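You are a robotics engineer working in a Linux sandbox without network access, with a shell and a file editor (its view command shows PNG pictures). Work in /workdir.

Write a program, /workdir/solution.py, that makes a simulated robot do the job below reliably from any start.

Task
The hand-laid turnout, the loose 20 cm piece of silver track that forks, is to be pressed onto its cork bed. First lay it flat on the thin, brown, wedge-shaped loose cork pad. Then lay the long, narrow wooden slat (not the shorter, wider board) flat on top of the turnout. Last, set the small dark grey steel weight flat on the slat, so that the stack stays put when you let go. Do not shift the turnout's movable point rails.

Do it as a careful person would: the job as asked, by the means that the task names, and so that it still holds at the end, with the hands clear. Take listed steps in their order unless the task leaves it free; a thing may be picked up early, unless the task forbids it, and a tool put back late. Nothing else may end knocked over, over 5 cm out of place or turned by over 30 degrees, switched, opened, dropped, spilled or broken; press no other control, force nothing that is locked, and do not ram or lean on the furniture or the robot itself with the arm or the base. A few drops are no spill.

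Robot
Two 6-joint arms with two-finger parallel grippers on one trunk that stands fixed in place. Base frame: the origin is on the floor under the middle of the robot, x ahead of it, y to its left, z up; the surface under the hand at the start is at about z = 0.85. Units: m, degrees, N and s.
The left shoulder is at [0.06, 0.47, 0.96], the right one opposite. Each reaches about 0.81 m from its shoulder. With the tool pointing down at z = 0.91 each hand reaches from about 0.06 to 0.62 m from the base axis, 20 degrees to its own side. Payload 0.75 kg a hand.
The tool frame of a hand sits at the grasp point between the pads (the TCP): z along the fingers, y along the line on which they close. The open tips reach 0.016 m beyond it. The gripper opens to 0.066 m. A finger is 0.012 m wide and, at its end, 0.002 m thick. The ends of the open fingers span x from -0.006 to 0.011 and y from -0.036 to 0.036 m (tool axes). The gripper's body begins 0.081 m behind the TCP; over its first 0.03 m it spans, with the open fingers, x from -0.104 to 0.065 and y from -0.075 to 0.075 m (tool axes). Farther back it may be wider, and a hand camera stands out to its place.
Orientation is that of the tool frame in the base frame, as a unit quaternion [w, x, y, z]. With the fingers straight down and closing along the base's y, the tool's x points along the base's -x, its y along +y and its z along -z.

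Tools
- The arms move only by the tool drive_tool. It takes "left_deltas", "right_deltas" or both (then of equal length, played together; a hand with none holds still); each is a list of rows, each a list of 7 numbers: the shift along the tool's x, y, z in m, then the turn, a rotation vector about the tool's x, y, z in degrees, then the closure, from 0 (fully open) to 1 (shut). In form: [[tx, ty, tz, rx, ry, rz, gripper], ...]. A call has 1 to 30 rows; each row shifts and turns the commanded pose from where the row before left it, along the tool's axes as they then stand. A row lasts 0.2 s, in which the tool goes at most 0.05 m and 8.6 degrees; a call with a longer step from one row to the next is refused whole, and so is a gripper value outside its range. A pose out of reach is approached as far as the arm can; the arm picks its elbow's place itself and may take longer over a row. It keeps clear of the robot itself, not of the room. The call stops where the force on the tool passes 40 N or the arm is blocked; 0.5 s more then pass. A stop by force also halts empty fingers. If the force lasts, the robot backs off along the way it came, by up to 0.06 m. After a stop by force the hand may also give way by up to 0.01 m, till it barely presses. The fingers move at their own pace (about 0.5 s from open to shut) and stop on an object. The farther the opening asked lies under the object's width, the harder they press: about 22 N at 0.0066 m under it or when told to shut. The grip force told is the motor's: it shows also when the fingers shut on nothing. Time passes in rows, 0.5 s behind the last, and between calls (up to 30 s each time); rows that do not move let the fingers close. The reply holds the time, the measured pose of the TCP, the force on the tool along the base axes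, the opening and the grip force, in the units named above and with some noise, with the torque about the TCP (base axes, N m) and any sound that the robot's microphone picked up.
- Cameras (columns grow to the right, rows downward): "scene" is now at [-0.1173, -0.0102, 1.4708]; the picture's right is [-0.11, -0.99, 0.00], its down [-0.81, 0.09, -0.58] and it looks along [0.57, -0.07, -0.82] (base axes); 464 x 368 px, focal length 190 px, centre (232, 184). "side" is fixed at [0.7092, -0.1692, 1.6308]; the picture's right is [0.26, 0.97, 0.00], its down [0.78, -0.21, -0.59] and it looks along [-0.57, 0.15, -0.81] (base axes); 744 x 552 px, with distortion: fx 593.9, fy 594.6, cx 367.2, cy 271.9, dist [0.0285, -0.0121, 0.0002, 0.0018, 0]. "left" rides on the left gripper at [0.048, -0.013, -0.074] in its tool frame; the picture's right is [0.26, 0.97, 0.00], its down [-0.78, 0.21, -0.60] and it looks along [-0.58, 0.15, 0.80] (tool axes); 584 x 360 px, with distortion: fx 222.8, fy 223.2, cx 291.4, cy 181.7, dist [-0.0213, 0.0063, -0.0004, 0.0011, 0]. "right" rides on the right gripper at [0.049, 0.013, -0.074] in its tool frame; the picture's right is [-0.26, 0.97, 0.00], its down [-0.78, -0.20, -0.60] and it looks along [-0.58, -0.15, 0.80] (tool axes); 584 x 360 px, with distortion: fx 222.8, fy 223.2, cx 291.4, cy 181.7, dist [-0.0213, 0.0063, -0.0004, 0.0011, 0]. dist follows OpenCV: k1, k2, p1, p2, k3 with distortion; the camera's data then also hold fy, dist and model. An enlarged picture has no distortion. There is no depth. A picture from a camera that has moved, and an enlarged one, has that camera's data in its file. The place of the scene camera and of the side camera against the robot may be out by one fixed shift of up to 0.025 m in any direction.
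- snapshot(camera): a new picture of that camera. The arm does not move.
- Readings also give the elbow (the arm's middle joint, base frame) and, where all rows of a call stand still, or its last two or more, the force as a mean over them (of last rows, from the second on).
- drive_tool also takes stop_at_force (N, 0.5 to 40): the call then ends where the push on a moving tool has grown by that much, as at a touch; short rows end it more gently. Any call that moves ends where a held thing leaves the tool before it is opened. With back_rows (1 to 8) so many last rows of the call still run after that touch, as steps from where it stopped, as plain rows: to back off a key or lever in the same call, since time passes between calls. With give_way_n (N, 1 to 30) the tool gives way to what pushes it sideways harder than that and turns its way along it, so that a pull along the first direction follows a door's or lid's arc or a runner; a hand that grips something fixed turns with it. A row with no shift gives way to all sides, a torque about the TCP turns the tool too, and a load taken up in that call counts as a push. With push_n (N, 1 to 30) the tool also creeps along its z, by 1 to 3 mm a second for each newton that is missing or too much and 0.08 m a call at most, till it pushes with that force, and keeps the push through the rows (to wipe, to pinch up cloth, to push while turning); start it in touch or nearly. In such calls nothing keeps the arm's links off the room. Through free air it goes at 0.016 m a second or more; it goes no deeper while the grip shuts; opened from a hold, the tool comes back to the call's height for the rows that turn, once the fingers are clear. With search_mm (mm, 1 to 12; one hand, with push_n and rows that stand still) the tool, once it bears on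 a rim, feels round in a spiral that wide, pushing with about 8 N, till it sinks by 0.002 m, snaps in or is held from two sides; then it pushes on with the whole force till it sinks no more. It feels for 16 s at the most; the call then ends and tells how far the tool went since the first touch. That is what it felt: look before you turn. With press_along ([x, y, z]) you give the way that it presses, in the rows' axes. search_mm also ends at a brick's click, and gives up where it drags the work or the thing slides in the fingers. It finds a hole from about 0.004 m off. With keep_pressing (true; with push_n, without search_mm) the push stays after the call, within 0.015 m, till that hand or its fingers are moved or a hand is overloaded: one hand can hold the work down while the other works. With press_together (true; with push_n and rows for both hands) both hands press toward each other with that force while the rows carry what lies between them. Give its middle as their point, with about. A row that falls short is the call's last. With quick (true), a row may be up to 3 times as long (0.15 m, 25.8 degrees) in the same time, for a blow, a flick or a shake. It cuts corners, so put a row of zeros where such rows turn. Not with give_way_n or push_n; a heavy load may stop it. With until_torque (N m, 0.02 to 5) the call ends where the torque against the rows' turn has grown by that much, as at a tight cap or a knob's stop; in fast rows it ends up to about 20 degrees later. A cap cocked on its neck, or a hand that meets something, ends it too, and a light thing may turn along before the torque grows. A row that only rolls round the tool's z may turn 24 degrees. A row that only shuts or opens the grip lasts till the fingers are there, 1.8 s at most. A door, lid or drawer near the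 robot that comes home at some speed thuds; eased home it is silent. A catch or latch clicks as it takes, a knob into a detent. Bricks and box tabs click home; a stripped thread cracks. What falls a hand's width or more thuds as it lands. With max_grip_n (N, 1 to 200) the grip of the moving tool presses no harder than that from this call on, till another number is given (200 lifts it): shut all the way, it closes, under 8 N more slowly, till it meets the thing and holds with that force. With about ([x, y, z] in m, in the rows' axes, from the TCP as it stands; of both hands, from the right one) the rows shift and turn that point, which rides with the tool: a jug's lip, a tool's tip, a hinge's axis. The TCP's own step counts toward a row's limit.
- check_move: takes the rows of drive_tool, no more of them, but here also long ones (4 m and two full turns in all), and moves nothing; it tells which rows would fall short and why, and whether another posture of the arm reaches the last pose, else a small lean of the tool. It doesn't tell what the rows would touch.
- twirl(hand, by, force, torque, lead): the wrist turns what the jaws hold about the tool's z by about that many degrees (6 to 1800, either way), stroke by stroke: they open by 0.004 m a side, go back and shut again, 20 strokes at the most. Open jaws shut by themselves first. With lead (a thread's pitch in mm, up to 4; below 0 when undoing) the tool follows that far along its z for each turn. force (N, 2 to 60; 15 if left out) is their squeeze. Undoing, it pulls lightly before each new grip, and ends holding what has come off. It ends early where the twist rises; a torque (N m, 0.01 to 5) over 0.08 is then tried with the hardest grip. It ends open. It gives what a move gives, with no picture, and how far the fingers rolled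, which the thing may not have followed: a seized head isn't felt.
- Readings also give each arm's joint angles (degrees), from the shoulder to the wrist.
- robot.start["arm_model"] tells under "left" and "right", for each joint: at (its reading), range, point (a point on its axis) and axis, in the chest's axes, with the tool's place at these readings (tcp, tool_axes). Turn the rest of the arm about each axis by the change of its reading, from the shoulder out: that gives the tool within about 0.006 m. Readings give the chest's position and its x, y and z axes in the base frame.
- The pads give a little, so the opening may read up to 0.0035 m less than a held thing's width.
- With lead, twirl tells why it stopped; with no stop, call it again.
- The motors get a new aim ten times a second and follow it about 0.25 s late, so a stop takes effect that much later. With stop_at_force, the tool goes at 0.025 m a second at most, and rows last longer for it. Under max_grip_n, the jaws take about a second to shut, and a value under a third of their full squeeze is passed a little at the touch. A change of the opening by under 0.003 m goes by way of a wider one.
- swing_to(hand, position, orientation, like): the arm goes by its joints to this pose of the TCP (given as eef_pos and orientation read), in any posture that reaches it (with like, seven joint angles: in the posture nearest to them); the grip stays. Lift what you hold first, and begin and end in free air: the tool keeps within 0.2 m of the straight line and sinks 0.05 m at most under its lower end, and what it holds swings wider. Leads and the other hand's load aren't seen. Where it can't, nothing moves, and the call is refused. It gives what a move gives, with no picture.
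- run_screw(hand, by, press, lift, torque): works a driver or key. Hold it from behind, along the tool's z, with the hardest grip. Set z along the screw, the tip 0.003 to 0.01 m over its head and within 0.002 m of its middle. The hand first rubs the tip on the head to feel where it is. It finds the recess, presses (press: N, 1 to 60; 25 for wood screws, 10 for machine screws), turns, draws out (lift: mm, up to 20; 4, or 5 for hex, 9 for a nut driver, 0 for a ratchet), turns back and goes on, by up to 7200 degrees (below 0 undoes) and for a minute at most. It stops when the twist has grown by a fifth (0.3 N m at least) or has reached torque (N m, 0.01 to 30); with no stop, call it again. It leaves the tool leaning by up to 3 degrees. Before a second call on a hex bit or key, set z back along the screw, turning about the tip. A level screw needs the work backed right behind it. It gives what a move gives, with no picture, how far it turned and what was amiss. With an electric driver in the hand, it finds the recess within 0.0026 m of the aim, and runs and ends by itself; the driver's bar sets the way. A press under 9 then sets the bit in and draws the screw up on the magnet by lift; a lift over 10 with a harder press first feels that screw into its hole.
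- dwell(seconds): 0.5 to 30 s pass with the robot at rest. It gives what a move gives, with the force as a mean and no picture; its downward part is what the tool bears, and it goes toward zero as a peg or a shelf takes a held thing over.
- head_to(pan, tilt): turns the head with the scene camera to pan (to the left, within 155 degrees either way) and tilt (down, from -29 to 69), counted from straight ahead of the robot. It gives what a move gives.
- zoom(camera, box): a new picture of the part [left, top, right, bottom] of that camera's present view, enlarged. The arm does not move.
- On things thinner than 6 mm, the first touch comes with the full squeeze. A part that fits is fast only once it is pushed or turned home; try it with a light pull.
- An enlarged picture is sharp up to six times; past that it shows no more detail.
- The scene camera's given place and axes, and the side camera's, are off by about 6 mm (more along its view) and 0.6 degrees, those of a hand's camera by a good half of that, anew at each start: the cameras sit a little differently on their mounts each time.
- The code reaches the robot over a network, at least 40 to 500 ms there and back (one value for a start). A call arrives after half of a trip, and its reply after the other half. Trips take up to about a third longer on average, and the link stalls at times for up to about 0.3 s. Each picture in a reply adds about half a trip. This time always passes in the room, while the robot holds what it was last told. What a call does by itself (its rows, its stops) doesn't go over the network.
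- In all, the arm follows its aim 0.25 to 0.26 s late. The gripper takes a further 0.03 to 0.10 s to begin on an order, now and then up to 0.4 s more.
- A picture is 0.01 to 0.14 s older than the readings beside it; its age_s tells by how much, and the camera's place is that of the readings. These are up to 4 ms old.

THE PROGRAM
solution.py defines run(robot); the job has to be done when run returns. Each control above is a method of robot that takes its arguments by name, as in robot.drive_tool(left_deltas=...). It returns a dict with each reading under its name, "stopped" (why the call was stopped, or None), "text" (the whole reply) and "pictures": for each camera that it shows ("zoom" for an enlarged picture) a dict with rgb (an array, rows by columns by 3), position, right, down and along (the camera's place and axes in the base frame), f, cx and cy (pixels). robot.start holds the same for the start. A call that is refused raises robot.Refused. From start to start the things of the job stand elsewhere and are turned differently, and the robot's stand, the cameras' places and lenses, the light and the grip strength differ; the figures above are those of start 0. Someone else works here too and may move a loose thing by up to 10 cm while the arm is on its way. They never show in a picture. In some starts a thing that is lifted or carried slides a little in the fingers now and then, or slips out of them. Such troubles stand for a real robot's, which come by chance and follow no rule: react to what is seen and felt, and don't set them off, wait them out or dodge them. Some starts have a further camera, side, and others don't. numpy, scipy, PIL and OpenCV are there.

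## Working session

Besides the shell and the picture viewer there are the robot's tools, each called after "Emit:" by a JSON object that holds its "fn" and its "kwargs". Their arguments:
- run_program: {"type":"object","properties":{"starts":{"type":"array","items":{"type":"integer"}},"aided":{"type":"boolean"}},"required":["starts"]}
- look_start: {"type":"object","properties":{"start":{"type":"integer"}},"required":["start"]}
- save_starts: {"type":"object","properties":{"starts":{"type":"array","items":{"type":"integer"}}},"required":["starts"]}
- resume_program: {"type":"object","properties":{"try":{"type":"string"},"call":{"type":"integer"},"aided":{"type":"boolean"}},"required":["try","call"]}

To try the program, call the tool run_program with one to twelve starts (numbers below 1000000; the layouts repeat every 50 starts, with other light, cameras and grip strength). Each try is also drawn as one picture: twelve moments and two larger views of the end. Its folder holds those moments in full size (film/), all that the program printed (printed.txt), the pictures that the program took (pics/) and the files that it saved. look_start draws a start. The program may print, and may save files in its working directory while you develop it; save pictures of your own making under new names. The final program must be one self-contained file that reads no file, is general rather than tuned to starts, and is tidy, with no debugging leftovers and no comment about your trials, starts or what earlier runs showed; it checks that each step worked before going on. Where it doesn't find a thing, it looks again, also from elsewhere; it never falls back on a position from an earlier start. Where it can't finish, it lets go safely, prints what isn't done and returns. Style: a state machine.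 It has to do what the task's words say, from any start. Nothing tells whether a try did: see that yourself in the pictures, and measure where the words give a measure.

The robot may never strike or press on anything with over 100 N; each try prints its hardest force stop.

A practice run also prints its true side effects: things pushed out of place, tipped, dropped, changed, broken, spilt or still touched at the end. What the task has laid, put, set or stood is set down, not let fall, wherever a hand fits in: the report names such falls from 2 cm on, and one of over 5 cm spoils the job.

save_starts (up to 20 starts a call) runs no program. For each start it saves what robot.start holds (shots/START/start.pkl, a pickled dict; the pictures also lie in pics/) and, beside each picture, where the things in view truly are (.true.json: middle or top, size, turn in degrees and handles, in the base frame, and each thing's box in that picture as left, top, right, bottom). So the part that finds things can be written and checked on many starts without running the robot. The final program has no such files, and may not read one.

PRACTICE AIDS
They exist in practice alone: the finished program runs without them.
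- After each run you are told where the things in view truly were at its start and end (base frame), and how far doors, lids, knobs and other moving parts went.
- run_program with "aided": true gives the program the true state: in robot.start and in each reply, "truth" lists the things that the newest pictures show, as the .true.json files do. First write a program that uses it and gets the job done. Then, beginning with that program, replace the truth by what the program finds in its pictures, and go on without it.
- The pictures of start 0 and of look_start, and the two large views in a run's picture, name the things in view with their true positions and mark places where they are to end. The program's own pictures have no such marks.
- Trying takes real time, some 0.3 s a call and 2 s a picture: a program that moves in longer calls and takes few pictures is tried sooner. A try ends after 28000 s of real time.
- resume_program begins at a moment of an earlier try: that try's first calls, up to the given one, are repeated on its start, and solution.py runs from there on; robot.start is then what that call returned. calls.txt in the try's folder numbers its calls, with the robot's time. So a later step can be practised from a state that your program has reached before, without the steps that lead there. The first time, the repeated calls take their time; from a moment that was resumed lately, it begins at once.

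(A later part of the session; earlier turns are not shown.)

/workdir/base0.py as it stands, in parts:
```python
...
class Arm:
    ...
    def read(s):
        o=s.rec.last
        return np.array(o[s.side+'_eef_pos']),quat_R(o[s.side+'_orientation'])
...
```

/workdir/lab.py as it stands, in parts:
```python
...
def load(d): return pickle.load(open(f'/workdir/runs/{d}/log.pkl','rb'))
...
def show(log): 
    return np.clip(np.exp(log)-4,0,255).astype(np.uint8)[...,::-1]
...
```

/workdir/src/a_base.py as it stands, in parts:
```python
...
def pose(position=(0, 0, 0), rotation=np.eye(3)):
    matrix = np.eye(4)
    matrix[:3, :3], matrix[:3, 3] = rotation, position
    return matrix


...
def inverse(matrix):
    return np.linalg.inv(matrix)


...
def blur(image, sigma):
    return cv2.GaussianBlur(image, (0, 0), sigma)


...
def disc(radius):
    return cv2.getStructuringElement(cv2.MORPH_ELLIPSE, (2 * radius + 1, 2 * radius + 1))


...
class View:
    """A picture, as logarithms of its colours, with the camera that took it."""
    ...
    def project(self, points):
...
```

```bash
cd /workdir && cat src/c_job.py; cat lab.py tr.py
```

```text
# ---------------------------------------------------------------- the bench as a whole

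class Scene:
    """What the head's camera shows: the map of the bench and the places of the things on it."""

    def __init__(self, robot):
        self.robot, self.places = robot, {}
        robot.head_to(pan=0, tilt=52)
        whole = View(robot.snapshot(camera="scene")["pictures"]["scene"])
        size = np.array(whole.log.shape[1::-1]) * whole.focal[0] / 740
        middles = whole.project([(0.37, 0.215, BENCH_Z), (0.37, -0.205, BENCH_Z)])
        self.boxes = [[int(value) for value in (*(middle - size / 2), *(middle + size / 2))] for middle in middles]
        self.tilt, self.rise = np.eye(3), 0.0
        self.photograph()

    def photograph(self):
        self.pictures = [self.robot.zoom(camera="scene", box=box)["pictures"]["zoom"] for box in self.boxes]
        self._draw_map()

    def _draw_map(self):
        views = [View(picture) for picture in self.pictures]
        for view in views:
            view.pose = pose(view.eye + (0, 0, self.rise), self.tilt @ view.pose[:3, :3])
        self.bench = BenchMap(views)

    def calibrate(self, hand_views):
        """Corrects the camera's tilt by pictures of the hands' cameras and its height by the things' sizes."""
        equations = [self.bench.register(view, search=True) for view in hand_views]
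        self.tilt = turn(camera_tilt([equation for equation in equations if equation]))
        self._draw_map()
        found = [(shape, self._search(shape, self.bench)[0]) for shape in (PAD, TURNOUT)]
        scale = max(np.arange(0.94, 1.065, 0.005), key=lambda scale: -abs(scale - 1) / 100 + sum(
            shape.fit(self.bench, place, 0.004, scale)[1] for shape, place in found if place is not None))
        self.rise = (self.bench.eye[2] - BENCH_Z) * (1 / scale - 1)
        note('calibrated', [e is not None for e in equations], turn_vector(self.tilt), scale)
        self._draw_map()

    def _search(self, shape, view):
        """The best place on the whole bench that has the thing's outline and brightness, with its score."""
        best = None, 0.38
        for guess in shape.candidates(view):
            place, score, share = shape.fit(view, guess)
            light = (shape.tint(view, place) - view.colour).mean()
            if shape.light[0] < light < shape.light[1] and score * share > best[1]:
                best = place, score * share
        return best

    def locate(self):
        """Finds the things from the top of the stack down, each first where it was last known to be."""
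        view = self.bench
        for shape in STACK[::-1]:
            known = self.places.pop(shape, None)
            if known is not None:
                place, score, share = shape.fit(view, known, 0.004)
                note('   known', shape.name, gap(known, place)[0] * 1e3, '%.1f score %.2f share %.2f' % (gap(known, place)[1][2], score, share))
                if self.load_on(shape, known):
                    self.places[shape] = known
                elif score > 0.4:
                    self.places[shape] = place
            if shape not in self.places:
                place, score = self._search(shape, view)
                note('   searched', shape.name, None if place is None else (place[:3, 3] * 1e3, round(yaw_of(place), 1)), '%.2f' % score)
                if place is None:
                    continue
                self.places[shape] = place
            view = view.without(shape.body(self.places[shape], 0.001))

    def load_on(self, shape, place):
        """The things later in the stack that lie on a thing at this place."""
        return [upper for upper in STACK[STACK.index(shape) + 1:] if upper in self.places
                and overlap(upper.footprint(self.places[upper]), shape.footprint(place))]

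    def seat(self, shape):
        """Where a thing belongs: centred on the one before it in the stack."""
        support = STACK[STACK.index(shape) - 1]
        return self.places[support] @ pose((0, 0, support.height))

    def is_seated(self, shape):
        error = inverse(self.seat(shape)) @ self.places[shape]
        return (abs(error[0, 3]) < 0.012 and abs(error[1, 3]) < 0.004
                and abs(wrap(yaw_of(error), shape.period)) < (20 if shape is WEIGHT else 5))

    def room(self, moved):
        """A function that tells how far places (complex) are from the bench's edge and from all but one thing."""
        bench = self.bench
        taken = grow(shrink(~bench.wood, 4), 2) & ~bench.covered_by(moved.body(self.places[moved], 0.007))
        taken |= ~bench.clear
        for shape, place in self.places.items():
            if shape is not moved:
                taken |= bench.covered_by(shape.footprint(place))
        if moved is not TURNOUT:
            taken |= bench.covered_by(TURNOUT.footprint(self.seat(TURNOUT)))
        distance = cv2.distanceTransform((~taken).astype(np.uint8), cv2.DIST_L2, 3) / 1000

        def room(places):
            rows = np.clip((1000 * (places.real - bench.XS[0])).astype(int), 0, len(bench.XS) - 1)
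            columns = np.clip((1000 * (places.imag - bench.YS[0])).astype(int), 0, len(bench.YS) - 1)
            return distance[rows, columns]
        return room


# ---------------------------------------------------------------- planning

CARRY_HEIGHT = {TURNOUT: 0.04, SLAT: 0.04, WEIGHT: 0.03}
EASY_STRETCH, FULL_STRETCH = 0.57, 0.598


def flat(place):
    """A place as a position and a heading, both complex."""
    return place[:3, 3] @ (1, 1j, 0), np.exp(1j * np.radians(yaw_of(place)))


class Grip:
    """How a hand takes a thing: how far from its middle, which way round, and leaning by how much."""

    def __init__(self, arm, shape, offset, flip, pitch):
        self.arm, self.shape, self.offset, self.flip, self.pitch = arm, shape, offset, flip, pitch

    @classmethod
    def choices(cls, arms, shape):
        return [cls(arm, shape, offset, flip, pitch) for arm in arms for offset in shape.grips
                for flip in (0, 180) for pitch in (0, -8, 8, -16, 16, -24, 24)]

    def hand(self, place):
        """The hand's pose on the thing: fingertips on the bench, or a little above it for the tall weight."""
        height = 0.005 * abs(np.sin(np.radians(self.pitch))) + (0.005 if self.shape is WEIGHT else 0)
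        lean = pose(rotation=turn((0, -self.pitch, 0)))
        return place @ level_pose(self.offset, 0, height, self.flip) @ lean @ pose((0, 0, TIP)) @ FINGERS_DOWN

    def cost(self, start, goal):
        """How awkward it is to carry the thing between flat places (also arrays of them); infinite if impossible."""
        pitch, length = np.radians(self.pitch), HAND_LENGTH + TIP
        height = BENCH_Z + CARRY_HEIGHT[self.shape] + length * np.cos(pitch)
        tips = [position + self.offset * heading for position, heading in (start, goal)]
        twists = [np.angle(heading * (-1 if self.flip else 1) / self.arm.bearing(tip))
                  for tip, (_, heading) in zip(tips, (start, goal))]
        stretch = 0
        for share in np.linspace(0, 1, 5):
            tip = tips[0] + share * (tips[1] - tips[0])
            ahead = np.exp(1j * (np.angle(self.arm.bearing(tip)) + twists[0] + share * (twists[1] - twists[0])))
            stretch = np.maximum(stretch, self.arm.stretch(tip - length * np.sin(pitch) * ahead, height))
        twist = np.degrees(np.maximum(np.abs(twists[0]), np.abs(twists[1])))
        cost = ((np.maximum(stretch - EASY_STRETCH, 0) / 0.01) ** 2 + (self.pitch / 8) ** 2 + (twist / 130) ** 2
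                + ((self.offset - self.shape.grips[0]) / 0.015) ** 2 + np.abs(twists[1] - twists[0]) / 4)
        return np.where((stretch < FULL_STRETCH) & (twist < 155), cost, np.inf)

    def crowding(self, place, room):
        """The cost of other things lying where the open fingers come down."""
        position, heading = flat(place)
        fingers = position + heading * (self.offset + np.array([1j, -1j]) * (self.shape.width / 2 + 0.007))
        return (max(0, 0.01 - room(fingers).min()) / 0.003) ** 2


def plan_transfer(scene, arms, shape, aside):
    """The grip and the goal for the next carry: to the thing's seat if one hand can do that and it is
    not to go aside, else to a free spot from where it can be brought there."""
    place, room = scene.places[shape], scene.room(shape)
    grips = Grip.choices(arms, shape)
    seats = [scene.seat(shape if not aside else TURNOUT) @ level_pose(0, 0, 0, flip)
             for flip in range(0, 360, shape.period)]
    crowding = [grip.crowding(place, room) for grip in grips]
    options = [] if aside else [(grip.cost(flat(place), flat(seat)) + crowd, grip, seat, True)
                                for grip, crowd in zip(grips, crowding) for seat in seats]
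    xs, ys, yaws = np.meshgrid(np.arange(0.18, 0.52, 0.015), np.arange(-0.3, 0.3, 0.015), np.arange(0, 360, 15))
    positions, headings = (xs + 1j * ys).ravel(), np.exp(1j * np.radians(yaws.ravel()))
    axis = np.linspace(-0.5, 0.5, 15)[:, None] * (shape.length - shape.width)
    space = room(positions + headings * axis).min(0) - 0.7 * shape.width
    usable = (space > 0.006) & (room(positions) > shape.width / 2 + 0.02)
    spots = positions[usable], headings[usable]
    if usable.any():
        onward = np.min([grip.cost(spots, flat(seat)) for grip in grips for seat in seats], 0)
        detour = 8 + np.minimum(onward, 60) + (np.maximum(0.025 - space[usable], 0) / 0.01) ** 2
        if not aside:
            detour[np.isinf(onward) | (np.abs(spots[0] - flat(place)[0]) < 0.03)] = np.inf
        for grip, crowd in zip(grips, crowding):
            costs = grip.cost(flat(place), spots) + crowd + detour
            position, heading = spots[0][costs.argmin()], spots[1][costs.argmin()]
            options.append((costs.min(), grip,
                            level_pose(position.real, position.imag, BENCH_Z, np.angle(heading, deg=True)), False))
    cost, *plan = min(options, key=lambda option: option[0], default=(np.inf,))
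    if np.isinf(cost):
        raise Trouble(f"no hand can bring the {shape.name} to its place")
    note('PLAN', shape.name, plan[0].arm.side, 'offset', plan[0].offset, 'flip', plan[0].flip, 'pitch', plan[0].pitch, 'seat' if plan[2] else 'spot', plan[1][:3, 3], round(yaw_of(plan[1])), 'cost %.1f' % cost)
    return plan


# ---------------------------------------------------------------- the job

class Job:
    """A state machine: each state is a method that returns the next one."""

    MAX_TROUBLES, MAX_CARRIES = 4, 9

    def __init__(self, robot):
        self.robot = robot
        self.arms = [Arm(robot, side) for side in ("left", "right")]
        self.scene = self.grip = self.goal = self.held = None
        self.to_seat = False
        self.troubles = self.carries = 0

    def run(self):
        state = self.prepare
        while state:
            note(state.__name__)
            try:
                state = state()
            except (Trouble, self.robot.Refused) as trouble:
                print(f"{state.__name__}: {trouble}")
                note('TROUBLE', trouble)
                self.troubles += 1
                state = self.recover if self.troubles <= self.MAX_TROUBLES else None

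    def prepare(self):
        first = [(View(self.robot.start["pictures"][arm.side]), arm.joints) for arm in self.arms]
        for arm in self.arms:
            self.park(arm)
        self.scene = Scene(self.robot)
        self.scene.calibrate([view for view, _ in first])
        for arm, (view, joints) in zip(self.arms, first):
            if self.scene.bench.register(view, search=True):
                arm.learn(view, joints)
        return self.decide

    def survey(self):
        self.scene.photograph()
        return self.decide

    def decide(self):
        scene = self.scene
        scene.locate()
        missing = [shape.name for shape in STACK if shape not in scene.places]
        if missing:
            raise Trouble("not found: " + ", ".join(missing))
        shape = next((shape for shape in STACK[1:] if not scene.is_seated(shape)), None)
        if shape is None:
            print("Done: turnout on the pad, slat on the turnout, weight on the slat.")
            return None
        self.carries += 1
        if self.carries > self.MAX_CARRIES:
            return None
        in_the_way = scene.load_on(shape, scene.places[shape]) + [
            other for other in STACK[STACK.index(shape) + 1:]
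            if overlap(other.footprint(scene.places[other], 0.008), shape.footprint(scene.seat(shape)))]
        shape = max(in_the_way, key=STACK.index, default=shape)
        self.grip, self.goal, self.to_seat = plan_transfer(scene, self.arms, shape, bool(in_the_way))
        return self.approach

    def approach(self):
        arm, shape, scene = self.grip.arm, self.grip.shape, self.scene
        arm.closure = 1 - (shape.width + 0.016) / FULL_OPENING
        arm.move(arm.within_reach(raised(self.grip.hand(scene.places[shape]), 0.085), 0.585), step=0.04)
        self.confirm(arm.look(scene.bench), shape)
        hand = self.grip.hand(scene.places[shape])
        arm.move(raised(hand, 0.04), raised(hand, shape.height + 0.005), step=0.015)
        self.confirm(arm.look(scene.bench), shape)
        arm.settle(raised(self.grip.hand(scene.places[shape]), shape.height + 0.004))
        return self.grasp

    def grasp(self):
        arm, shape, place = self.grip.arm, self.grip.shape, self.scene.places[self.grip.shape]
        hand = self.grip.hand(place)
        if shape is WEIGHT:
            arm.move(hand, step=0.006)
        else:
            arm.touch_down(hand, 0.012)
        arm.set_opening(0)
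        note('   opening %.1f' % (arm.opening * 1e3), gap(hand, arm.hand)[0] * 1e3)
        self.held = inverse(arm.hand) @ place
        self.held[1, 3] = 0
        if not shape.width - 0.006 < arm.opening < shape.width + 0.006:
            raise Trouble(f"the {shape.name} is not properly between the fingers")
        self.check_load()
        arm.move(raised(arm.hand, 0.008), raised(arm.hand, CARRY_HEIGHT[shape]), step=0.012)
        self.check_load()
        return self.carry

    def carry(self):
        arm, shape = self.grip.arm, self.grip.shape
        above = pose((0, 0, BENCH_Z + CARRY_HEIGHT[shape] - self.goal[2, 3])) @ self.goal @ inverse(self.held)
        if self.to_seat:
            sides = [pose(above[:3, :3] @ (0.025, side, 0) * (1, 1, 0)) @ above for side in (0.05, -0.05)]
            beside = min(sides, key=lambda hand: abs(arm.bearing(flat(hand)[0])))
            arm.move(arm.within_reach(beside, 0.592))
            self.confirm(self.check_load(), STACK[STACK.index(shape) - 1], adopt=False)
        arm.move(above, raised(self.goal, 0.008) @ inverse(self.held), step=0.02)
        self.check_load()
        arm.settle(raised(self.goal, 0.005) @ inverse(self.held))
        return self.set_down

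    def set_down(self):
        arm, shape = self.grip.arm, self.grip.shape
        arm.touch_down(self.goal @ inverse(self.held), self.goal[2, 3] - BENCH_Z + 0.01)
        self.check_load()
        landed = arm.hand @ self.held
        note('   landed', gap(self.goal, landed)[0] * 1e3, gap(self.goal, landed)[1])
        self.scene.places[shape] = level_pose(*landed[:2, 3], self.goal[2, 3], yaw_of(landed))
        return self.let_go

    def let_go(self):
        arm = self.grip.arm
        arm.set_opening(self.grip.shape.width + 0.016)
        self.held = None
        arm.move(raised(arm.hand, 0.03), arm.within_reach(raised(arm.hand, 0.09), 0.585), step=0.02)
        self.park(arm)
        self.grip = None
        return self.survey

    def recover(self):
        if self.grip is None:
            return self.survey
        if self.held is not None and self.grip.arm.opening > 0.008:
            arm = self.grip.arm
            place = arm.hand @ self.held
            self.goal = level_pose(*place[:2, 3], BENCH_Z, yaw_of(place))
            arm.move(raised(self.goal, 0.014) @ inverse(self.held))
            return self.set_down
        return self.let_go

    # ---- checks

    def confirm(self, view, shape, adopt=True):
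        """Makes sure in a hand's picture that a thing still lies where it was."""
        known = self.scene.places[shape]
        place, score, share = shape.fit(view, known, 0.004)
        note('   confirm', shape.name, (inverse(known) @ place)[:3, 3] * 1e3, '%.1f score %.2f share %.2f' % (gap(known, place)[1][2], score, share))
        if score < 0.3:
            raise Trouble(f"the {shape.name} is not where it was")

    def check_load(self):
        """Measures how the thing lies in the fingers; returns the picture without it."""
        arm, shape = self.grip.arm, self.grip.shape
        view = arm.look(self.scene.bench, shape.body(self.held, 0.004))
        place, score, share = shape.fit(view, arm.hand @ self.held)
        note('   load', (inverse(arm.hand @ self.held) @ place)[:3, 3] * 1e3, '%.1f score %.2f share %.2f open %.1f' % (gap(arm.hand @ self.held, place)[1][2], score, share, arm.opening * 1e3))
        if score > 0.35:
            self.held = inverse(arm.hand) @ place
        return view.without(shape.body(arm.hand @ self.held, 0.002))

    @staticmethod
    def park(arm):
        arm.swing(level_pose(0.26, 0.37 if arm.side == "left" else -0.37, 1.12, 0) @ FINGERS_DOWN)
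import pickle, glob, sys, time
SRC=''.join(open('/workdir/src/'+f).read() for f in sorted(__import__('os').listdir('/workdir/src')) if f[0] in 'abc' and f.endswith('.py'))
exec(SRC)
np.set_printoptions(suppress=True, linewidth=200, precision=2)
def load(d): return pickle.load(open(f'/workdir/runs/{d}/log.pkl','rb'))
RUNS=['005_start3']+[f'006_start{k}' for k in range(4,16)]
def show(log): 
    return np.clip(np.exp(log)-4,0,255).astype(np.uint8)[...,::-1]
def ortho(log): return np.ascontiguousarray(show(log)[::-1,::-1])
NAMES=dict(zip(STACK,('cork turnout pad','hand-laid turnout','wooden slat','steel gluing weight')))
def tilted_map(L):
    views=[View(o['pictures']['zoom']) for n,k,o in L if n=='zoom'][:2]; b=BenchMap(views)
    d=camera_tilt([e for e in [b.register(View(L[0][2]['pictures'][s]),True) for s in ('left','right')] if e])
    for v in views: v.pose=pose(v.eye,turn(d)@v.pose[:3,:3])
    return views,BenchMap(views)
note=print
import pickle,sys,re
d=sys.argv[1]; lo,hi=(int(sys.argv[2]),int(sys.argv[3])) if len(sys.argv)>2 else (0,9999)
skip=sys.argv[4].split(',') if len(sys.argv)>4 else []
L=pickle.load(open(f'runs/{d}/log.pkl','rb')); lines={}
for l in open(f'runs/{d}/trace.txt'):
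    m=re.match(r'\s*(\d+)\s+[\d.]+ (.*)',l)
    if m: lines.setdefault(int(m[1]),[]).append(re.sub(r'\s+',' ',m[2].replace('np.float64','').replace('array','')))
last={}
for i,(n,k,o) in enumerate(L):
    ch=[]
    for t in o.get('truth') or []:
        nm={'hand-laid turnout':'T','cork turnout pad':'P','wooden slat':'S','steel gluing weight':'W','point blades':'BLADES','throw bar':'BAR'}.get(t['name'])
        if not nm: continue
        v=t['now'] if 'now' in t else (*[round(c*1e3) for c in t['centre']],t['yaw'],t['tilt'],round(1e3*(t['foot_top_z'][1]-t['foot_top_z'][0])))
        if last.get(nm)!=v: ch.append(f'{nm}{v}'); last[nm]=v
    if lo<=i<=hi:
        ls=[l for l in lines.get(i,[]) if not any(l.strip().startswith(s) for s in skip)]
        if ch or ls or o.get('stopped'): print(i,n[:5],' ;'.join(ls),('STOP '+o['stopped'][:40]) if o.get('stopped') else '','<<',*ch) if ch or o.get('stopped') else print(i,n[:5],' ;'.join(ls))
```

```bash
cd /workdir && python3 tr.py 007_start5 0 30 settle; python3 tr.py 007_start2 0 30 settle; ls runs/007_start5; cat runs/007_start5/calls.txt | head -40
```

```text
0 start prepare  << T(359, -60, 851, -90.0, 90, 3) P(366, -191, 851, -11.0, 0, 3) S(395, 201, 852, 123.0, 0, 4) W(288, 60, 860, 4.0, 0, 20) BLADES0.0
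6 zoom calibrated [True, True] [0.06 0.29 0. ] 1.01 ;decide ; searched weight (([284.03, 62.2 , 850. ]), (4.3)) 0.91 ; searched slat (([391.07, 206.48, 850. ]), (124.0)) 0.72 ; searched turnout (([357.19, -50.59, 850. ]), (-2.6)) 0.84 ; searched cork pad (([ 364.3 , -193.61, 850. ]), (-6.6)) 0.85 ;PLAN turnout right offset 0.01 flip 0 pitch 0 seat [ 0.36 -0.19 0.85] -7 cost 0.2 ;approach  << BAR0.0
8 snaps  look [-1.22 0.23 -1.42] [ 0.07 0.05 -0.08] False ; confirm turnout [1.05 0.05 0. ] -0.0 score 0.86 share 0.79
10 snaps  look [-0.61 -0.87 -0.1 ] [-0.1 0. 0.11] False ; confirm turnout [-0.55 0.2 0. ] -0.1 score 0.87 share 0.74
11 drive grasp
12 drive  down 2.0 [-0.33 -0.05 4.21] [-0.01 -0.32 0.17] [ 4.7 4. 14. ]
13 drive  down 0.5 [-0.31 -0.04 4.22] [ 0.11 -0.21 0.17] [-1.7 -1.8 11.7]
14 drive  opening 21.2 [ 1.12 -2.24 4.02]  << T(379, -65, 852, -89.0, 90, 4) BLADES1.2 BAR0.0018
15 snaps  look [-0.07 -0.12 0.14] [-0. 0.01 -0.05] False ; load [ 1.05 -0.98 0. ] 2.1 score 0.79 share 0.44 open 21.2
16 drive   << T(379, -63, 893, -89.0, 90, 4)
17 snaps  look [0.12 0.4 0.28] [ 0.08 -0.03 -0.06] False ; load [3.83 1.43 0. ] -1.7 score 0.69 share 0.49 open 21.1 ;carry
18 drive   << T(347, -255, 890, -93.0, 90, 4)
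19 snaps  look [-0.39 -2.74 -0.38] [ 0.04 -0.07 -0.1 ] False ; load [0. 0.08 0. ] -0.1 score 0.68 share 0.49 open 21.1 ; confirm cork pad [-0.4 -0.75 0. ] 0.2 score 0.89 share 0.49
20 drive   << T(379, -205, 862, -93.0, 90, 3)
21 snaps  look [-0.05 0.84 -0.56] [-0.09 0. -0. ] False ; load [3.6 0. 0. ] -0.6 score 0.72 share 0.37 open 21.1  << T(379, -205, 862, -93.0, 90, 4)
22 drive set_down  << T(375, -206, 859, -92.0, 90, 3)
23 drive  down 2.0 [-0.24 -0.37 2.28] [ 0. -0.2 0.15] [13.2 12.3 -1.6]  << T(376, -206, 858, -92.0, 90, 5)
24 drive  down 0.5 [0.26 0.01 2.5 ] [ 0.11 -0.31 -0.31] [-10.8 -9.7 2. ]  << T(376, -206, 858, -93.0, 90, 5)
25 snaps  look [ 0.38 -0.02 -0.03] [0.11 0.01 0.1 ] False ; load [0.22 0. 0. ] 0.0 score 0.73 share 0.38 open 21.1 ; landed [0.98 0.05 2.46] [ 0.22 -0.3 -0.17] ;let_go
26 drive   << T(377, -205, 854, -93.0, 90, 3)
28 swing survey
30 zoom decide ; known weight [0. 0. 0.] 0.0 score 0.91 share 1.00 ; known slat [-0.18 -0.18 0. ] 0.0 score 0.71 share 1.00 ; known turnout [ 3.49 -2.03 0. ] 1.6 score 0.72 share 1.00 ; known cork pad [-0.02 -0.15 0. ] -0.4 score 0.76 share 0.45 ;PLAN slat left offset 0.0 flip 180 pitch 0 spot [0.35 0. 0.85] 60 cost 8.9 ;approach
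0 start prepare  << T(359, -60, 851, -90.0, 90, 3) P(307, -247, 851, -102.0, 0, 3) S(454, 108, 852, -75.0, 0, 4) W(369, 104, 860, 73.0, 0, 20) BLADES0.0 BAR0.0
6 zoom calibrated [True, True] [0.4 0.3 0. ] 1.0 ;decide ; searched weight (([376.42, 103.05, 850. ]), (73.1)) 0.92 ; searched slat (([463.75, 108.36, 850. ]), (105.3)) 0.67 ; searched turnout (([367.88, -54.78, 850. ]), (-3.1)) 0.84 ; searched cork pad (([ 311.57, -249.58, 850. ]), (-98.3)) 0.86 ;PLAN turnout right offset 0.01 flip 180 pitch 0 seat [ 0.31 -0.25 0.85] -98 cost 1.3 ;approach
8 snaps  look [ 6.68 -2.24 -0.53] [ 0.88 -0.48 -0.02] False ; confirm turnout [ 3.2 -0.4 0. ] 0.1 score 0.87 share 0.83
10 snaps  look [-0.38 -0.55 -0.78] [-0.13 0.02 -0.01] False ; confirm turnout [ 3.4 -0.35 0. ] 0.1 score 0.87 share 0.77
12 drive grasp
13 drive  down 2.0 [ 0.14 -0.33 1.3 ] [-0.09 0.04 0.35] [-10.1 -12.3 2.2]
14 drive  down 0.5 [ 0.25 -0.24 1.3 ] [0.03 0.14 0.24] [-0.3 -0.1 7.6]
15 drive  down -1.0 [0.35 0.06 1.11] [0.14 0.02 0.24] [ 6. 7.7 13.6]
16 drive  opening 22.1 [0.04 1.86 1.13]  << T(375, -57, 853, -90.0, 90, 4) BLADES0.3 BAR0.0005
17 snaps  look [-0. 0.02 -0.12] [-0. 0.02 -0.05] False ; load [4.88 1.58 0. ] 0.0 score 0.71 share 0.62 open 22.1
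18 drive   << T(376, -57, 892, -90.0, 90, 4)
19 snaps  look [ 0.28 -0.05 0.32] [0.09 0.06 0.02] False ; load [7.88 0.38 0. ] 0.1 score 0.80 share 0.51 open 22.1 ;carry
20 drive   << T(242, -268, 891, 175.0, 90, 4)
21 snaps  look [-1.16 -3.95 -1.03] [ 0.08 -0. 0.23] False ; load [ 5.48 -1.95 -0. ] -2.3 score 0.68 share 0.54 open 22.1 ; confirm cork pad [ 1.55 -0.15 0. ] 0.1 score 0.89 share 0.56
22 drive   << T(297, -243, 862, 177.0, 90, 4)
23 snaps  look [ 0.76 0.78 -0.13] [-0.01 -0.01 -0.26] False ; load [-1.43 2.55 0. ] 2.8 score 0.72 share 0.56 open 22.1  << T(297, -243, 861, 177.0, 90, 4)
24 drive set_down  << T(296, -244, 861, 174.0, 90, 5)
25 drive  down 2.0 [0.1 0.21 1.67] [ 0.04 -0.06 0.04] [0.3 0.2 7. ]  << T(295, -244, 857, 174.0, 90, 4)
26 drive  down 0.5 [-0.01 0.21 0.67] [ 0.04 -0.06 0.04] [1. 0.8 6.2]  << T(295, -244, 856, 174.0, 90, 4)
27 drive  down -1.0 [0.19 0.31 0.18] [ 0.11 -0.15 0.04] [-0.2 0.2 11.9]  << T(295, -244, 855, 174.0, 90, 4)
28 drive  down -2.5 [0.19 0.41 0.18] [ 0.11 -0.15 0.04] [ 1. 1.1 15.6]  << P(307, -246, 851, -102.0, 0, 3)
29 snaps  look [-0.48 0.05 -0.5 ] [-0.02 -0.09 0.17] False ; load [ 0. -0.45 0. ] -0.5 score 0.82 share 0.57 open 22.1 ; landed [-0.64 0.55 -0.33] [ 0.09 -0.24 -0.29] ;let_go
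30 drive   << T(295, -243, 854, 174.0, 90, 3)
calls.txt
film
film.png
log.pkl
pics
printed.txt
solution.py
trace.txt
1 1.6 s swing_to
2 3.2 s swing_to
3 4.5 s head_to
4 4.7 s snapshot
5 5.0 s zoom
6 5.3 s zoom
7 20.8 s drive_tool
8 20.9 s snapshot
9 24.2 s drive_tool
10 24.4 s snapshot
11 26.2 s drive_tool
12 27.5 s drive_tool
13 28.8 s drive_tool
14 29.9 s drive_tool
15 30.1 s snapshot
16 32.6 s drive_tool
17 32.8 s snapshot
18 36.0 s drive_tool
19 36.2 s snapshot
20 39.0 s drive_tool
21 39.2 s snapshot
22 41.2 s drive_tool
23 42.3 s drive_tool
24 43.5 s drive_tool
25 43.7 s snapshot
26 45.7 s drive_tool
27 47.6 s drive_tool
28 49.2 s swing_to
29 49.5 s zoom
30 49.8 s zoom
31 56.2 s drive_tool
32 56.4 s snapshot
33 59.8 s drive_tool
34 60.0 s snapshot
35 62.0 s drive_tool
36 63.3 s drive_tool
37 64.4 s drive_tool
38 65.5 s drive_tool
39 66.6 s drive_tool
40 67.8 s drive_tool
```

```bash
cd /workdir && python3 - <<'E'
import pickle,pprint
L=pickle.load(open('runs/007_start5/log.pkl','rb'))
pprint.pprint([t for t in L[0][2]['truth']],width=200,compact=True)
E
```

```text
[{'centre': [0.359, -0.06, 0.851], 'foot_top_z': [0.85, 0.853], 'name': 'hand-laid turnout', 'size': [0.037, 0.003, 0.202], 'tilt': 90, 'yaw': -90.0},
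 {'centre': [0.366, -0.191, 0.851], 'foot_top_z': [0.85, 0.853], 'name': 'cork turnout pad', 'size': [0.12, 0.044, 0.003], 'tilt': 0, 'yaw': -11.0},
 {'centre': [0.395, 0.201, 0.852], 'foot_top_z': [0.85, 0.854], 'name': 'wooden slat', 'size': [0.168, 0.032, 0.004], 'tilt': 0, 'yaw': 123.0},
 {'centre': [0.288, 0.06, 0.86], 'foot_top_z': [0.85, 0.87], 'name': 'steel gluing weight', 'size': [0.05, 0.025, 0.02], 'tilt': 0, 'yaw': 4.0},
 {'axis': [0.0, 0.0, -1.0], 'centre': [0.326, -0.052, 0.852], 'moves': 'turns', 'name': 'point blades', 'now': 0.0, 'pivot': [0.36, -0.053, 0.852], 'shut_open': [0.0, 1.0]},
 {'centre': [0.535, 0.275, 0.865], 'foot_top_z': [0.85, 0.88], 'name': 'sanding block', 'size': [0.11, 0.062, 0.03], 'tilt': 0, 'yaw': -86.0},
 {'centre': [0.585, 0.074, 0.851], 'foot_top_z': [0.85, 0.851], 'name': 'tie stub', 'size': [0.005, 0.007, 0.001], 'tilt': 0, 'yaw': -40.0},
 {'centre': [0.61, 0.08, 0.852], 'foot_top_z': [0.85, 0.854], 'name': 'glue spreader', 'size': [0.136, 0.077, 0.004], 'tilt': 0, 'yaw': -90.0},
 {'centre': [0.615, 0.28, 0.859], 'foot_top_z': [0.85, 0.868], 'name': 'track cleaning block', 'size': [0.05, 0.028, 0.018], 'tilt': 0, 'yaw': -82.0},
 {'centre': [0.62, 0.026, 0.852], 'corners': [[0.655, 0.001, 0.85], [0.649, 0.061, 0.851], [0.588, 0.047, 0.855], [0.591, -0.005, 0.851]], 'name': 'scrap of sandpaper', 'top_z': 0.855},
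 {'centre': [0.522, -0.38, 0.851], 'foot_top_z': [0.85, 0.853], 'name': 'basswood tie board', 'size': [0.1, 0.04, 0.003], 'tilt': 0, 'yaw': -90.0},
 {'centre': [0.629, -0.088, 0.851], 'foot_top_z': [0.85, 0.853], 'name': 'needle file', 'size': [0.125, 0.006, 0.003], 'tilt': 0, 'yaw': -55.0},
 {'centre': [0.598, 0.38, 0.866], 'foot_top_z': [0.85, 0.882], 'name': 'spool of solder', 'size': [0.072, 0.056, 0.032], 'tilt': 0, 'yaw': -90.0},
 {'centre': [0.565, 0.46, 0.851], 'foot_top_z': [0.85, 0.851], 'name': 'offcut of ties', 'size': [0.018, 0.016, 0.001], 'tilt': 0, 'yaw': -75.0},
 {'axis': [-0.02, 0.04, -1.0], 'centre': [0.724, 0.12, 0.857], 'moves': 'turns', 'name': 'nippers handle', 'now': -0.0, 'pivot': [0.748, 0.076, 0.855], 'shut_open': [0.0, 56.0]},
 {'centre': [0.515, 0.5, 0.854], 'foot_top_z': [0.85, 0.858], 'name': 'pencil', 'size': [0.172, 0.008, 0.008], 'tilt': 0, 'yaw': -87.0}]
```

```bash
cd /workdir && cat > pic.py <<'E'
import pickle,sys,cv2,numpy as np
# usage: pic.py out scale x0,y0,x1,y1 cols run:idx ...
out,sc,box,cols=sys.argv[1],float(sys.argv[2]),sys.argv[3],int(sys.argv[4])
ims=[];C={}
for a in sys.argv[5:]:
    d,i=a.split(':')
    if d not in C: C[d]=pickle.load(open(f'runs/{d}/log.pkl','rb'))
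    n,k,o=C[d][int(i)]
    p=o['pictures']; key=k.get('camera') if n=='snapshot' else 'zoom' if n=='zoom' else list(p)[0]
    im=np.asarray(p[key]['rgb'])[...,::-1]
    if box!='-':
        x0,y0,x1,y1=map(int,box.split(',')); im=im[y0:y1,x0:x1]
    im=cv2.resize(im,None,fx=sc,fy=sc,interpolation=cv2.INTER_CUBIC)
    cv2.putText(im,a,(5,18),0,0.6,(0,0,255),2); ims.append(im)
h=max(i.shape[0] for i in ims); w=max(i.shape[1] for i in ims)
ims=[cv2.copyMakeBorder(i,0,h-i.shape[0],0,w-i.shape[1],0) for i in ims]
while len(ims)%cols: ims.append(np.zeros_like(ims[0]))
cv2.imwrite(out,np.vstack([np.hstack(ims[r:r+cols]) for r in range(0,len(ims),cols)]))
E
python3 pic.py v/g1.png 2 100,20,500,360 2 007_start5:10 007_start5:15 007_start2:10 007_start2:17
```

```text
(no output)
```

View /workdir/v/g1.png

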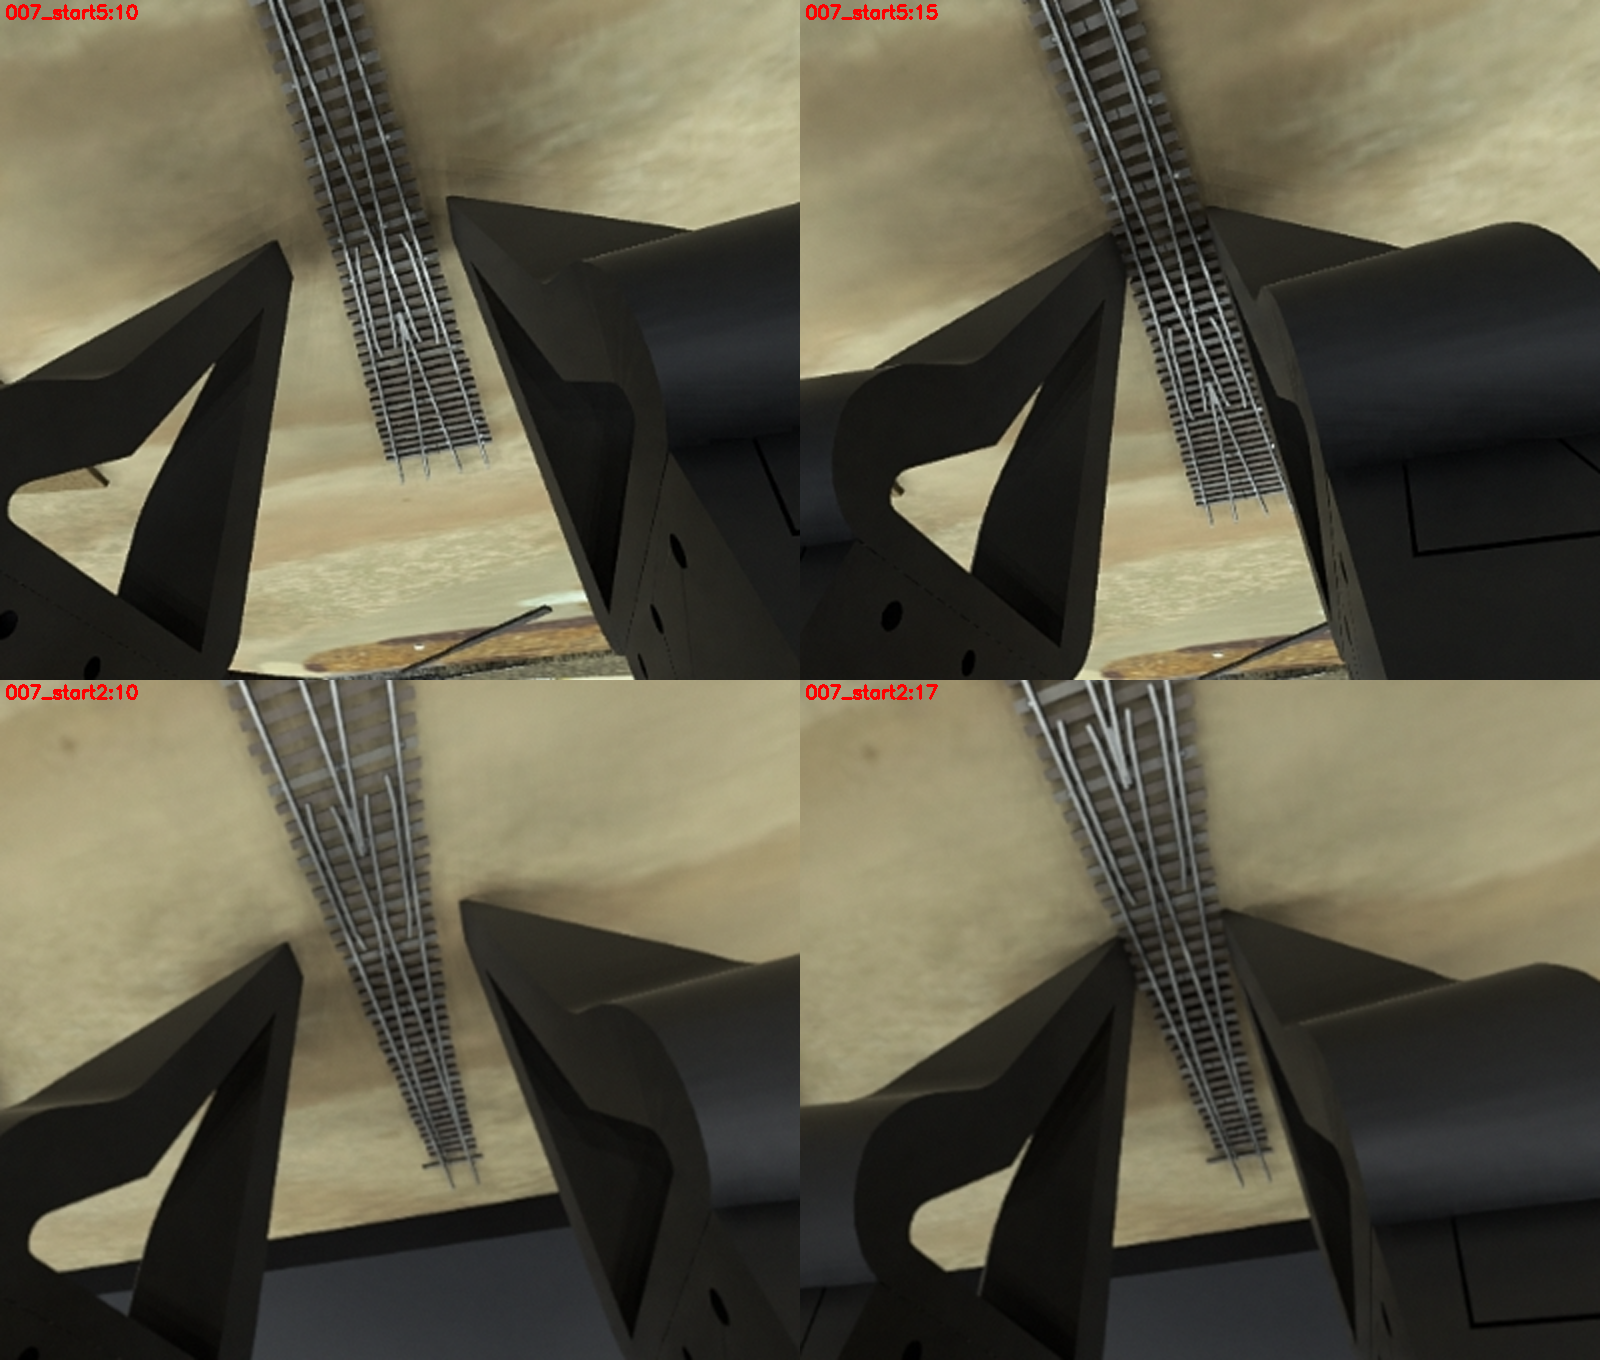

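```bash
cd /workdir && ls shots | tr '\n' ' '; python3 - <<'E'
import pickle,cv2,numpy as np
ims=[]
for s in (0,3,7):
    S=pickle.load(open(f'shots/{s}/start.pkl','rb'))
    for side in ('left','right'):
        p=S['pictures'][side]; im=np.asarray(p['rgb'])[...,::-1]
        print(s,side,p['f'],p['cx'],p['cy'],im.shape,S[side+'_gripper_width'])
        ims.append(cv2.resize(im[90:290,170:420],None,fx=3,fy=3,interpolation=cv2.INTER_CUBIC))
cv2.imwrite('v/f1.png',np.vstack([np.hstack(ims[i:i+2]) for i in (0,2,4)]))
E
```

```text
0 1 10 11 12 13 14 15 16 17 18 19 2 20 21 22 23 24 25 26 27 28 29 3 4 5 6 7 8 9 0 left 222.8 291.4 181.7 (360, 584, 3) 0.0661
0 right 222.8 291.4 181.7 (360, 584, 3) 0.0657
3 left 222.8 291.4 181.7 (360, 584, 3) 0.0658
3 right 222.8 291.4 181.7 (360, 584, 3) 0.0658
7 left 222.8 291.4 181.7 (360, 584, 3) 0.0662
7 right 222.8 291.4 181.7 (360, 584, 3) 0.0659
```

View /workdir/v/f1.png

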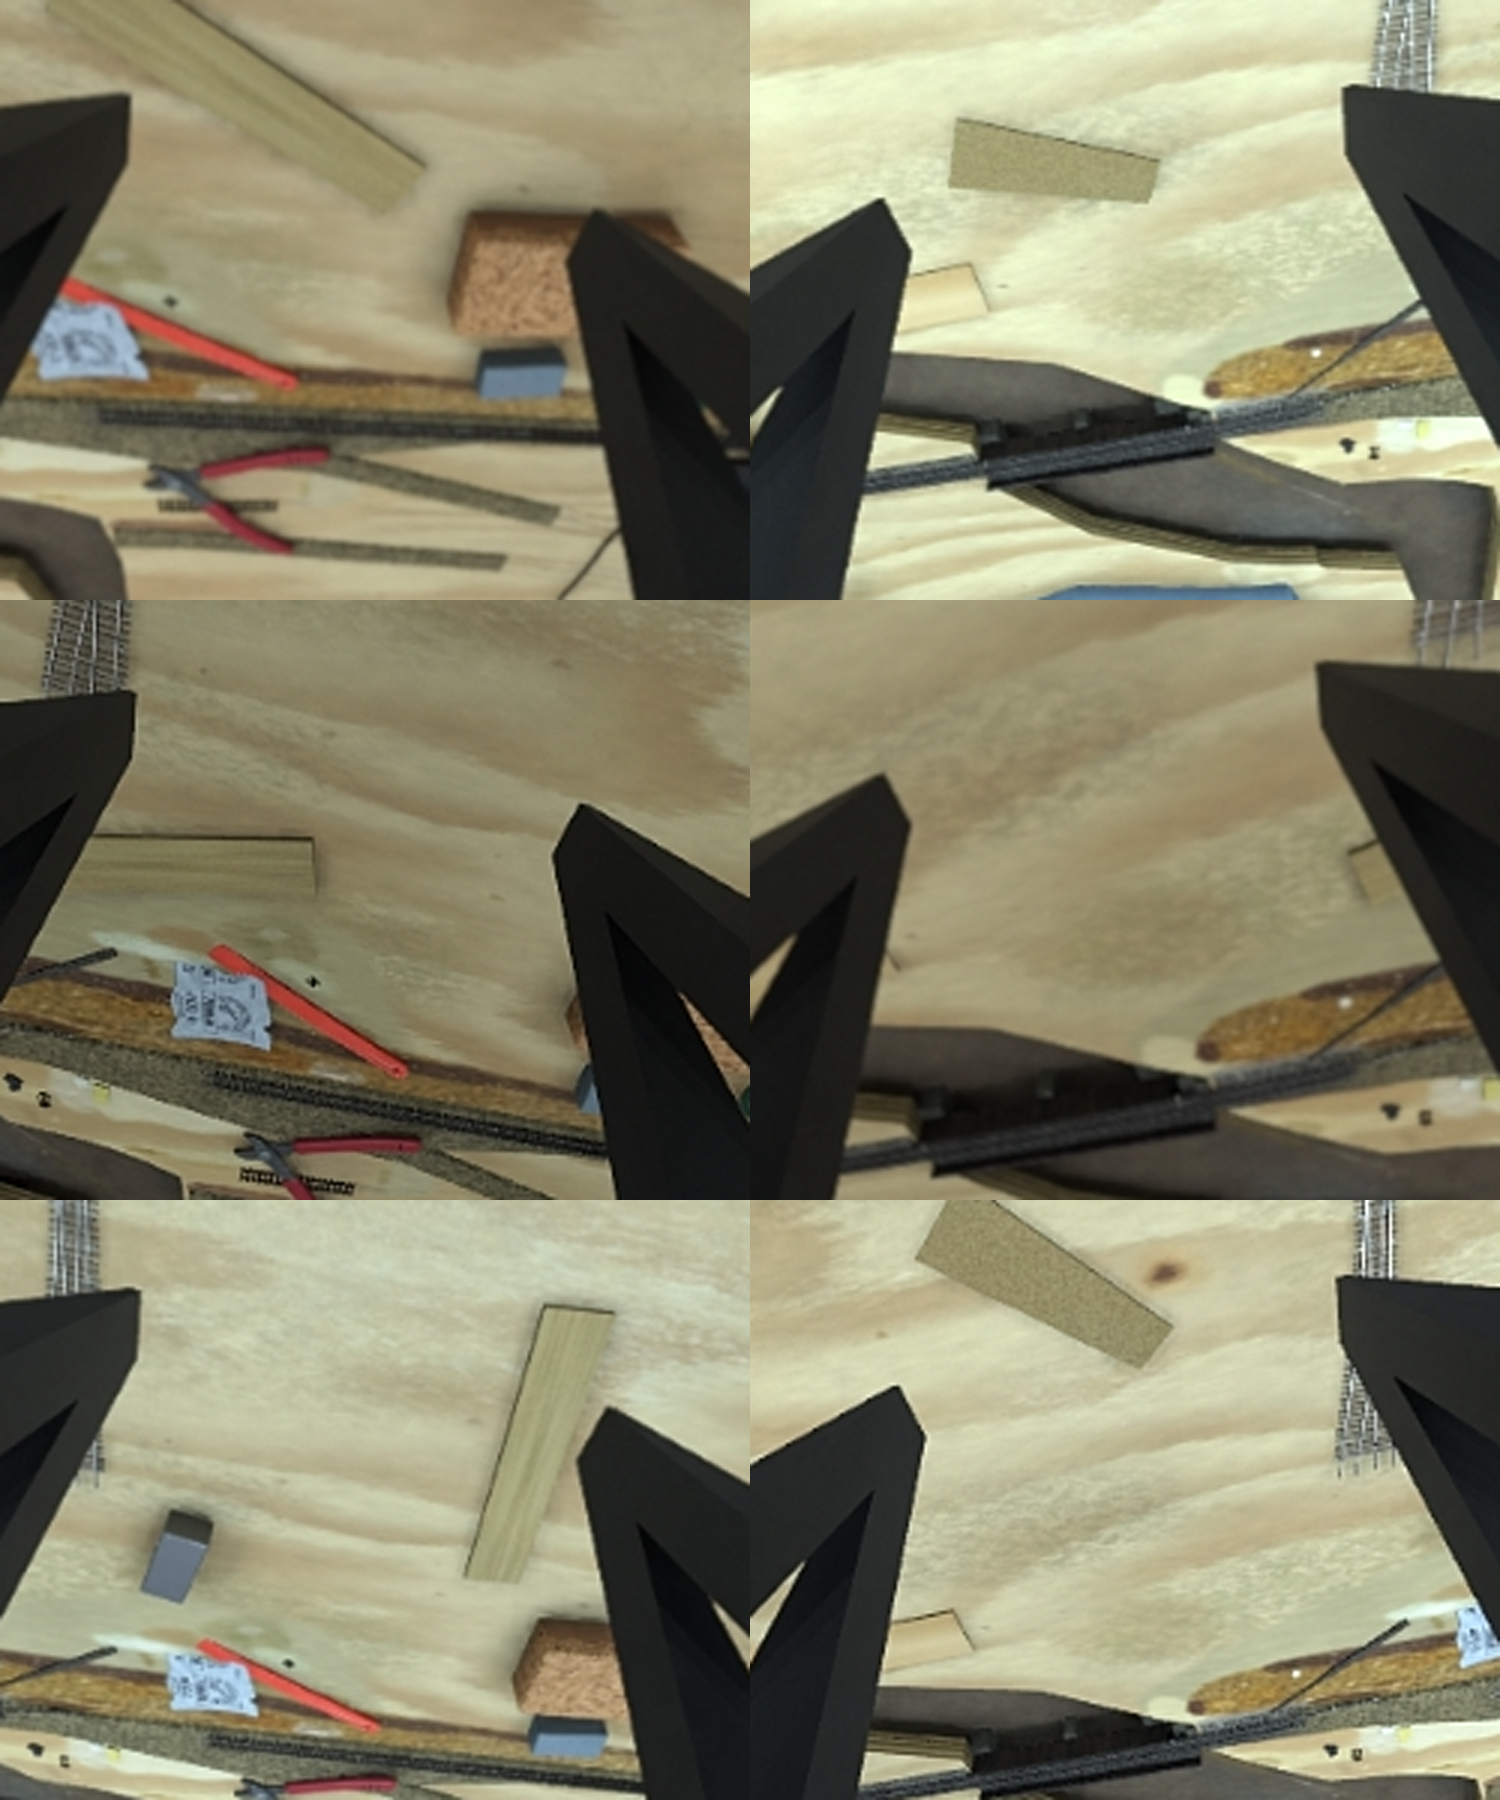

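```bash
cd /workdir && cat > t15.py <<'E'
exec(open('lab.py').read())
def tool(S,side):
    w,x,y,z=S[side+'_orientation']; return pose(S[side+'_eef_pos'],Rotation.from_quat([x,y,z,w]).as_matrix())
def outline(q,opening,n=(8,6,8),L=(0.035,0.02)):
    a,b,c,d,t,w,T,g=q
    pts=[]
    for s in (1,-1):
        y=opening/2+g
        A=np.array([-w,y,T]);B=np.array([w,y,T]);C=np.array([w,y+t,T])
        p=[A+np.array([-a,b,-1])*u for u in np.linspace(0.003,L[0],n[0])]+[A+(B-A)*u for u in np.linspace(.2,.8,n[1])]+[C+np.array([c,d,-1])*u for u in np.linspace(0.003,L[1],n[2])]
        pts+=[v*(1,s,1) for v in p]
    return np.array(pts)
def cover(view):
    g=np.exp(view.log).mean(2); k=disc(5); lo=cv2.erode(blur(g,0.8),k); 
    top=np.percentile(g,85)
    return g,top
data=[]
for s in range(30):
    S=pickle.load(open(f'shots/{s}/start.pkl','rb'))
    for side in ('left','right'):
        v=View(S['pictures'][side]); v.pose=inverse(tool(S,side))@v.pose; data.append((s,side,v,S[side+'_gripper_width']))
if __name__=='__main__':
    q=[0.2,0,0.2,0.5,0.002,0.006,0.016,0]
    ims=[]
    for s,side,v,o in data[:2]+data[6:8]:
        im=cv2.resize(show(v.log),None,fx=3,fy=3,interpolation=cv2.INTER_CUBIC)
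        for p in v.project(outline(q,o)): cv2.circle(im,tuple(int(round(3*c+1)) for c in p),2,(0,0,255),-1)
        ims.append(im[270:870,400:1400]); print(v.pose)
    cv2.imwrite('v/f2.png',np.vstack([np.hstack(ims[:2]),np.hstack(ims[2:])]))
E
python3 t15.py
```

```text
[[ 0.26 -0.78 -0.57  0.05]
 [ 0.97  0.2   0.15 -0.01]
 [-0.   -0.59  0.8  -0.07]
 [ 0.    0.    0.    1.  ]]
[[-0.26 -0.78 -0.58  0.05]
 [ 0.97 -0.2  -0.15  0.01]
 [ 0.   -0.6   0.8  -0.07]
 [ 0.    0.    0.    1.  ]]
[[ 0.26 -0.78 -0.58  0.05]
 [ 0.97  0.2   0.16 -0.01]
 [-0.   -0.6   0.8  -0.07]
 [ 0.    0.    0.    1.  ]]
[[-0.25 -0.78 -0.58  0.05]
 [ 0.97 -0.2  -0.15  0.01]
 [-0.   -0.6   0.8  -0.07]
 [ 0.    0.    0.    1.  ]]
```

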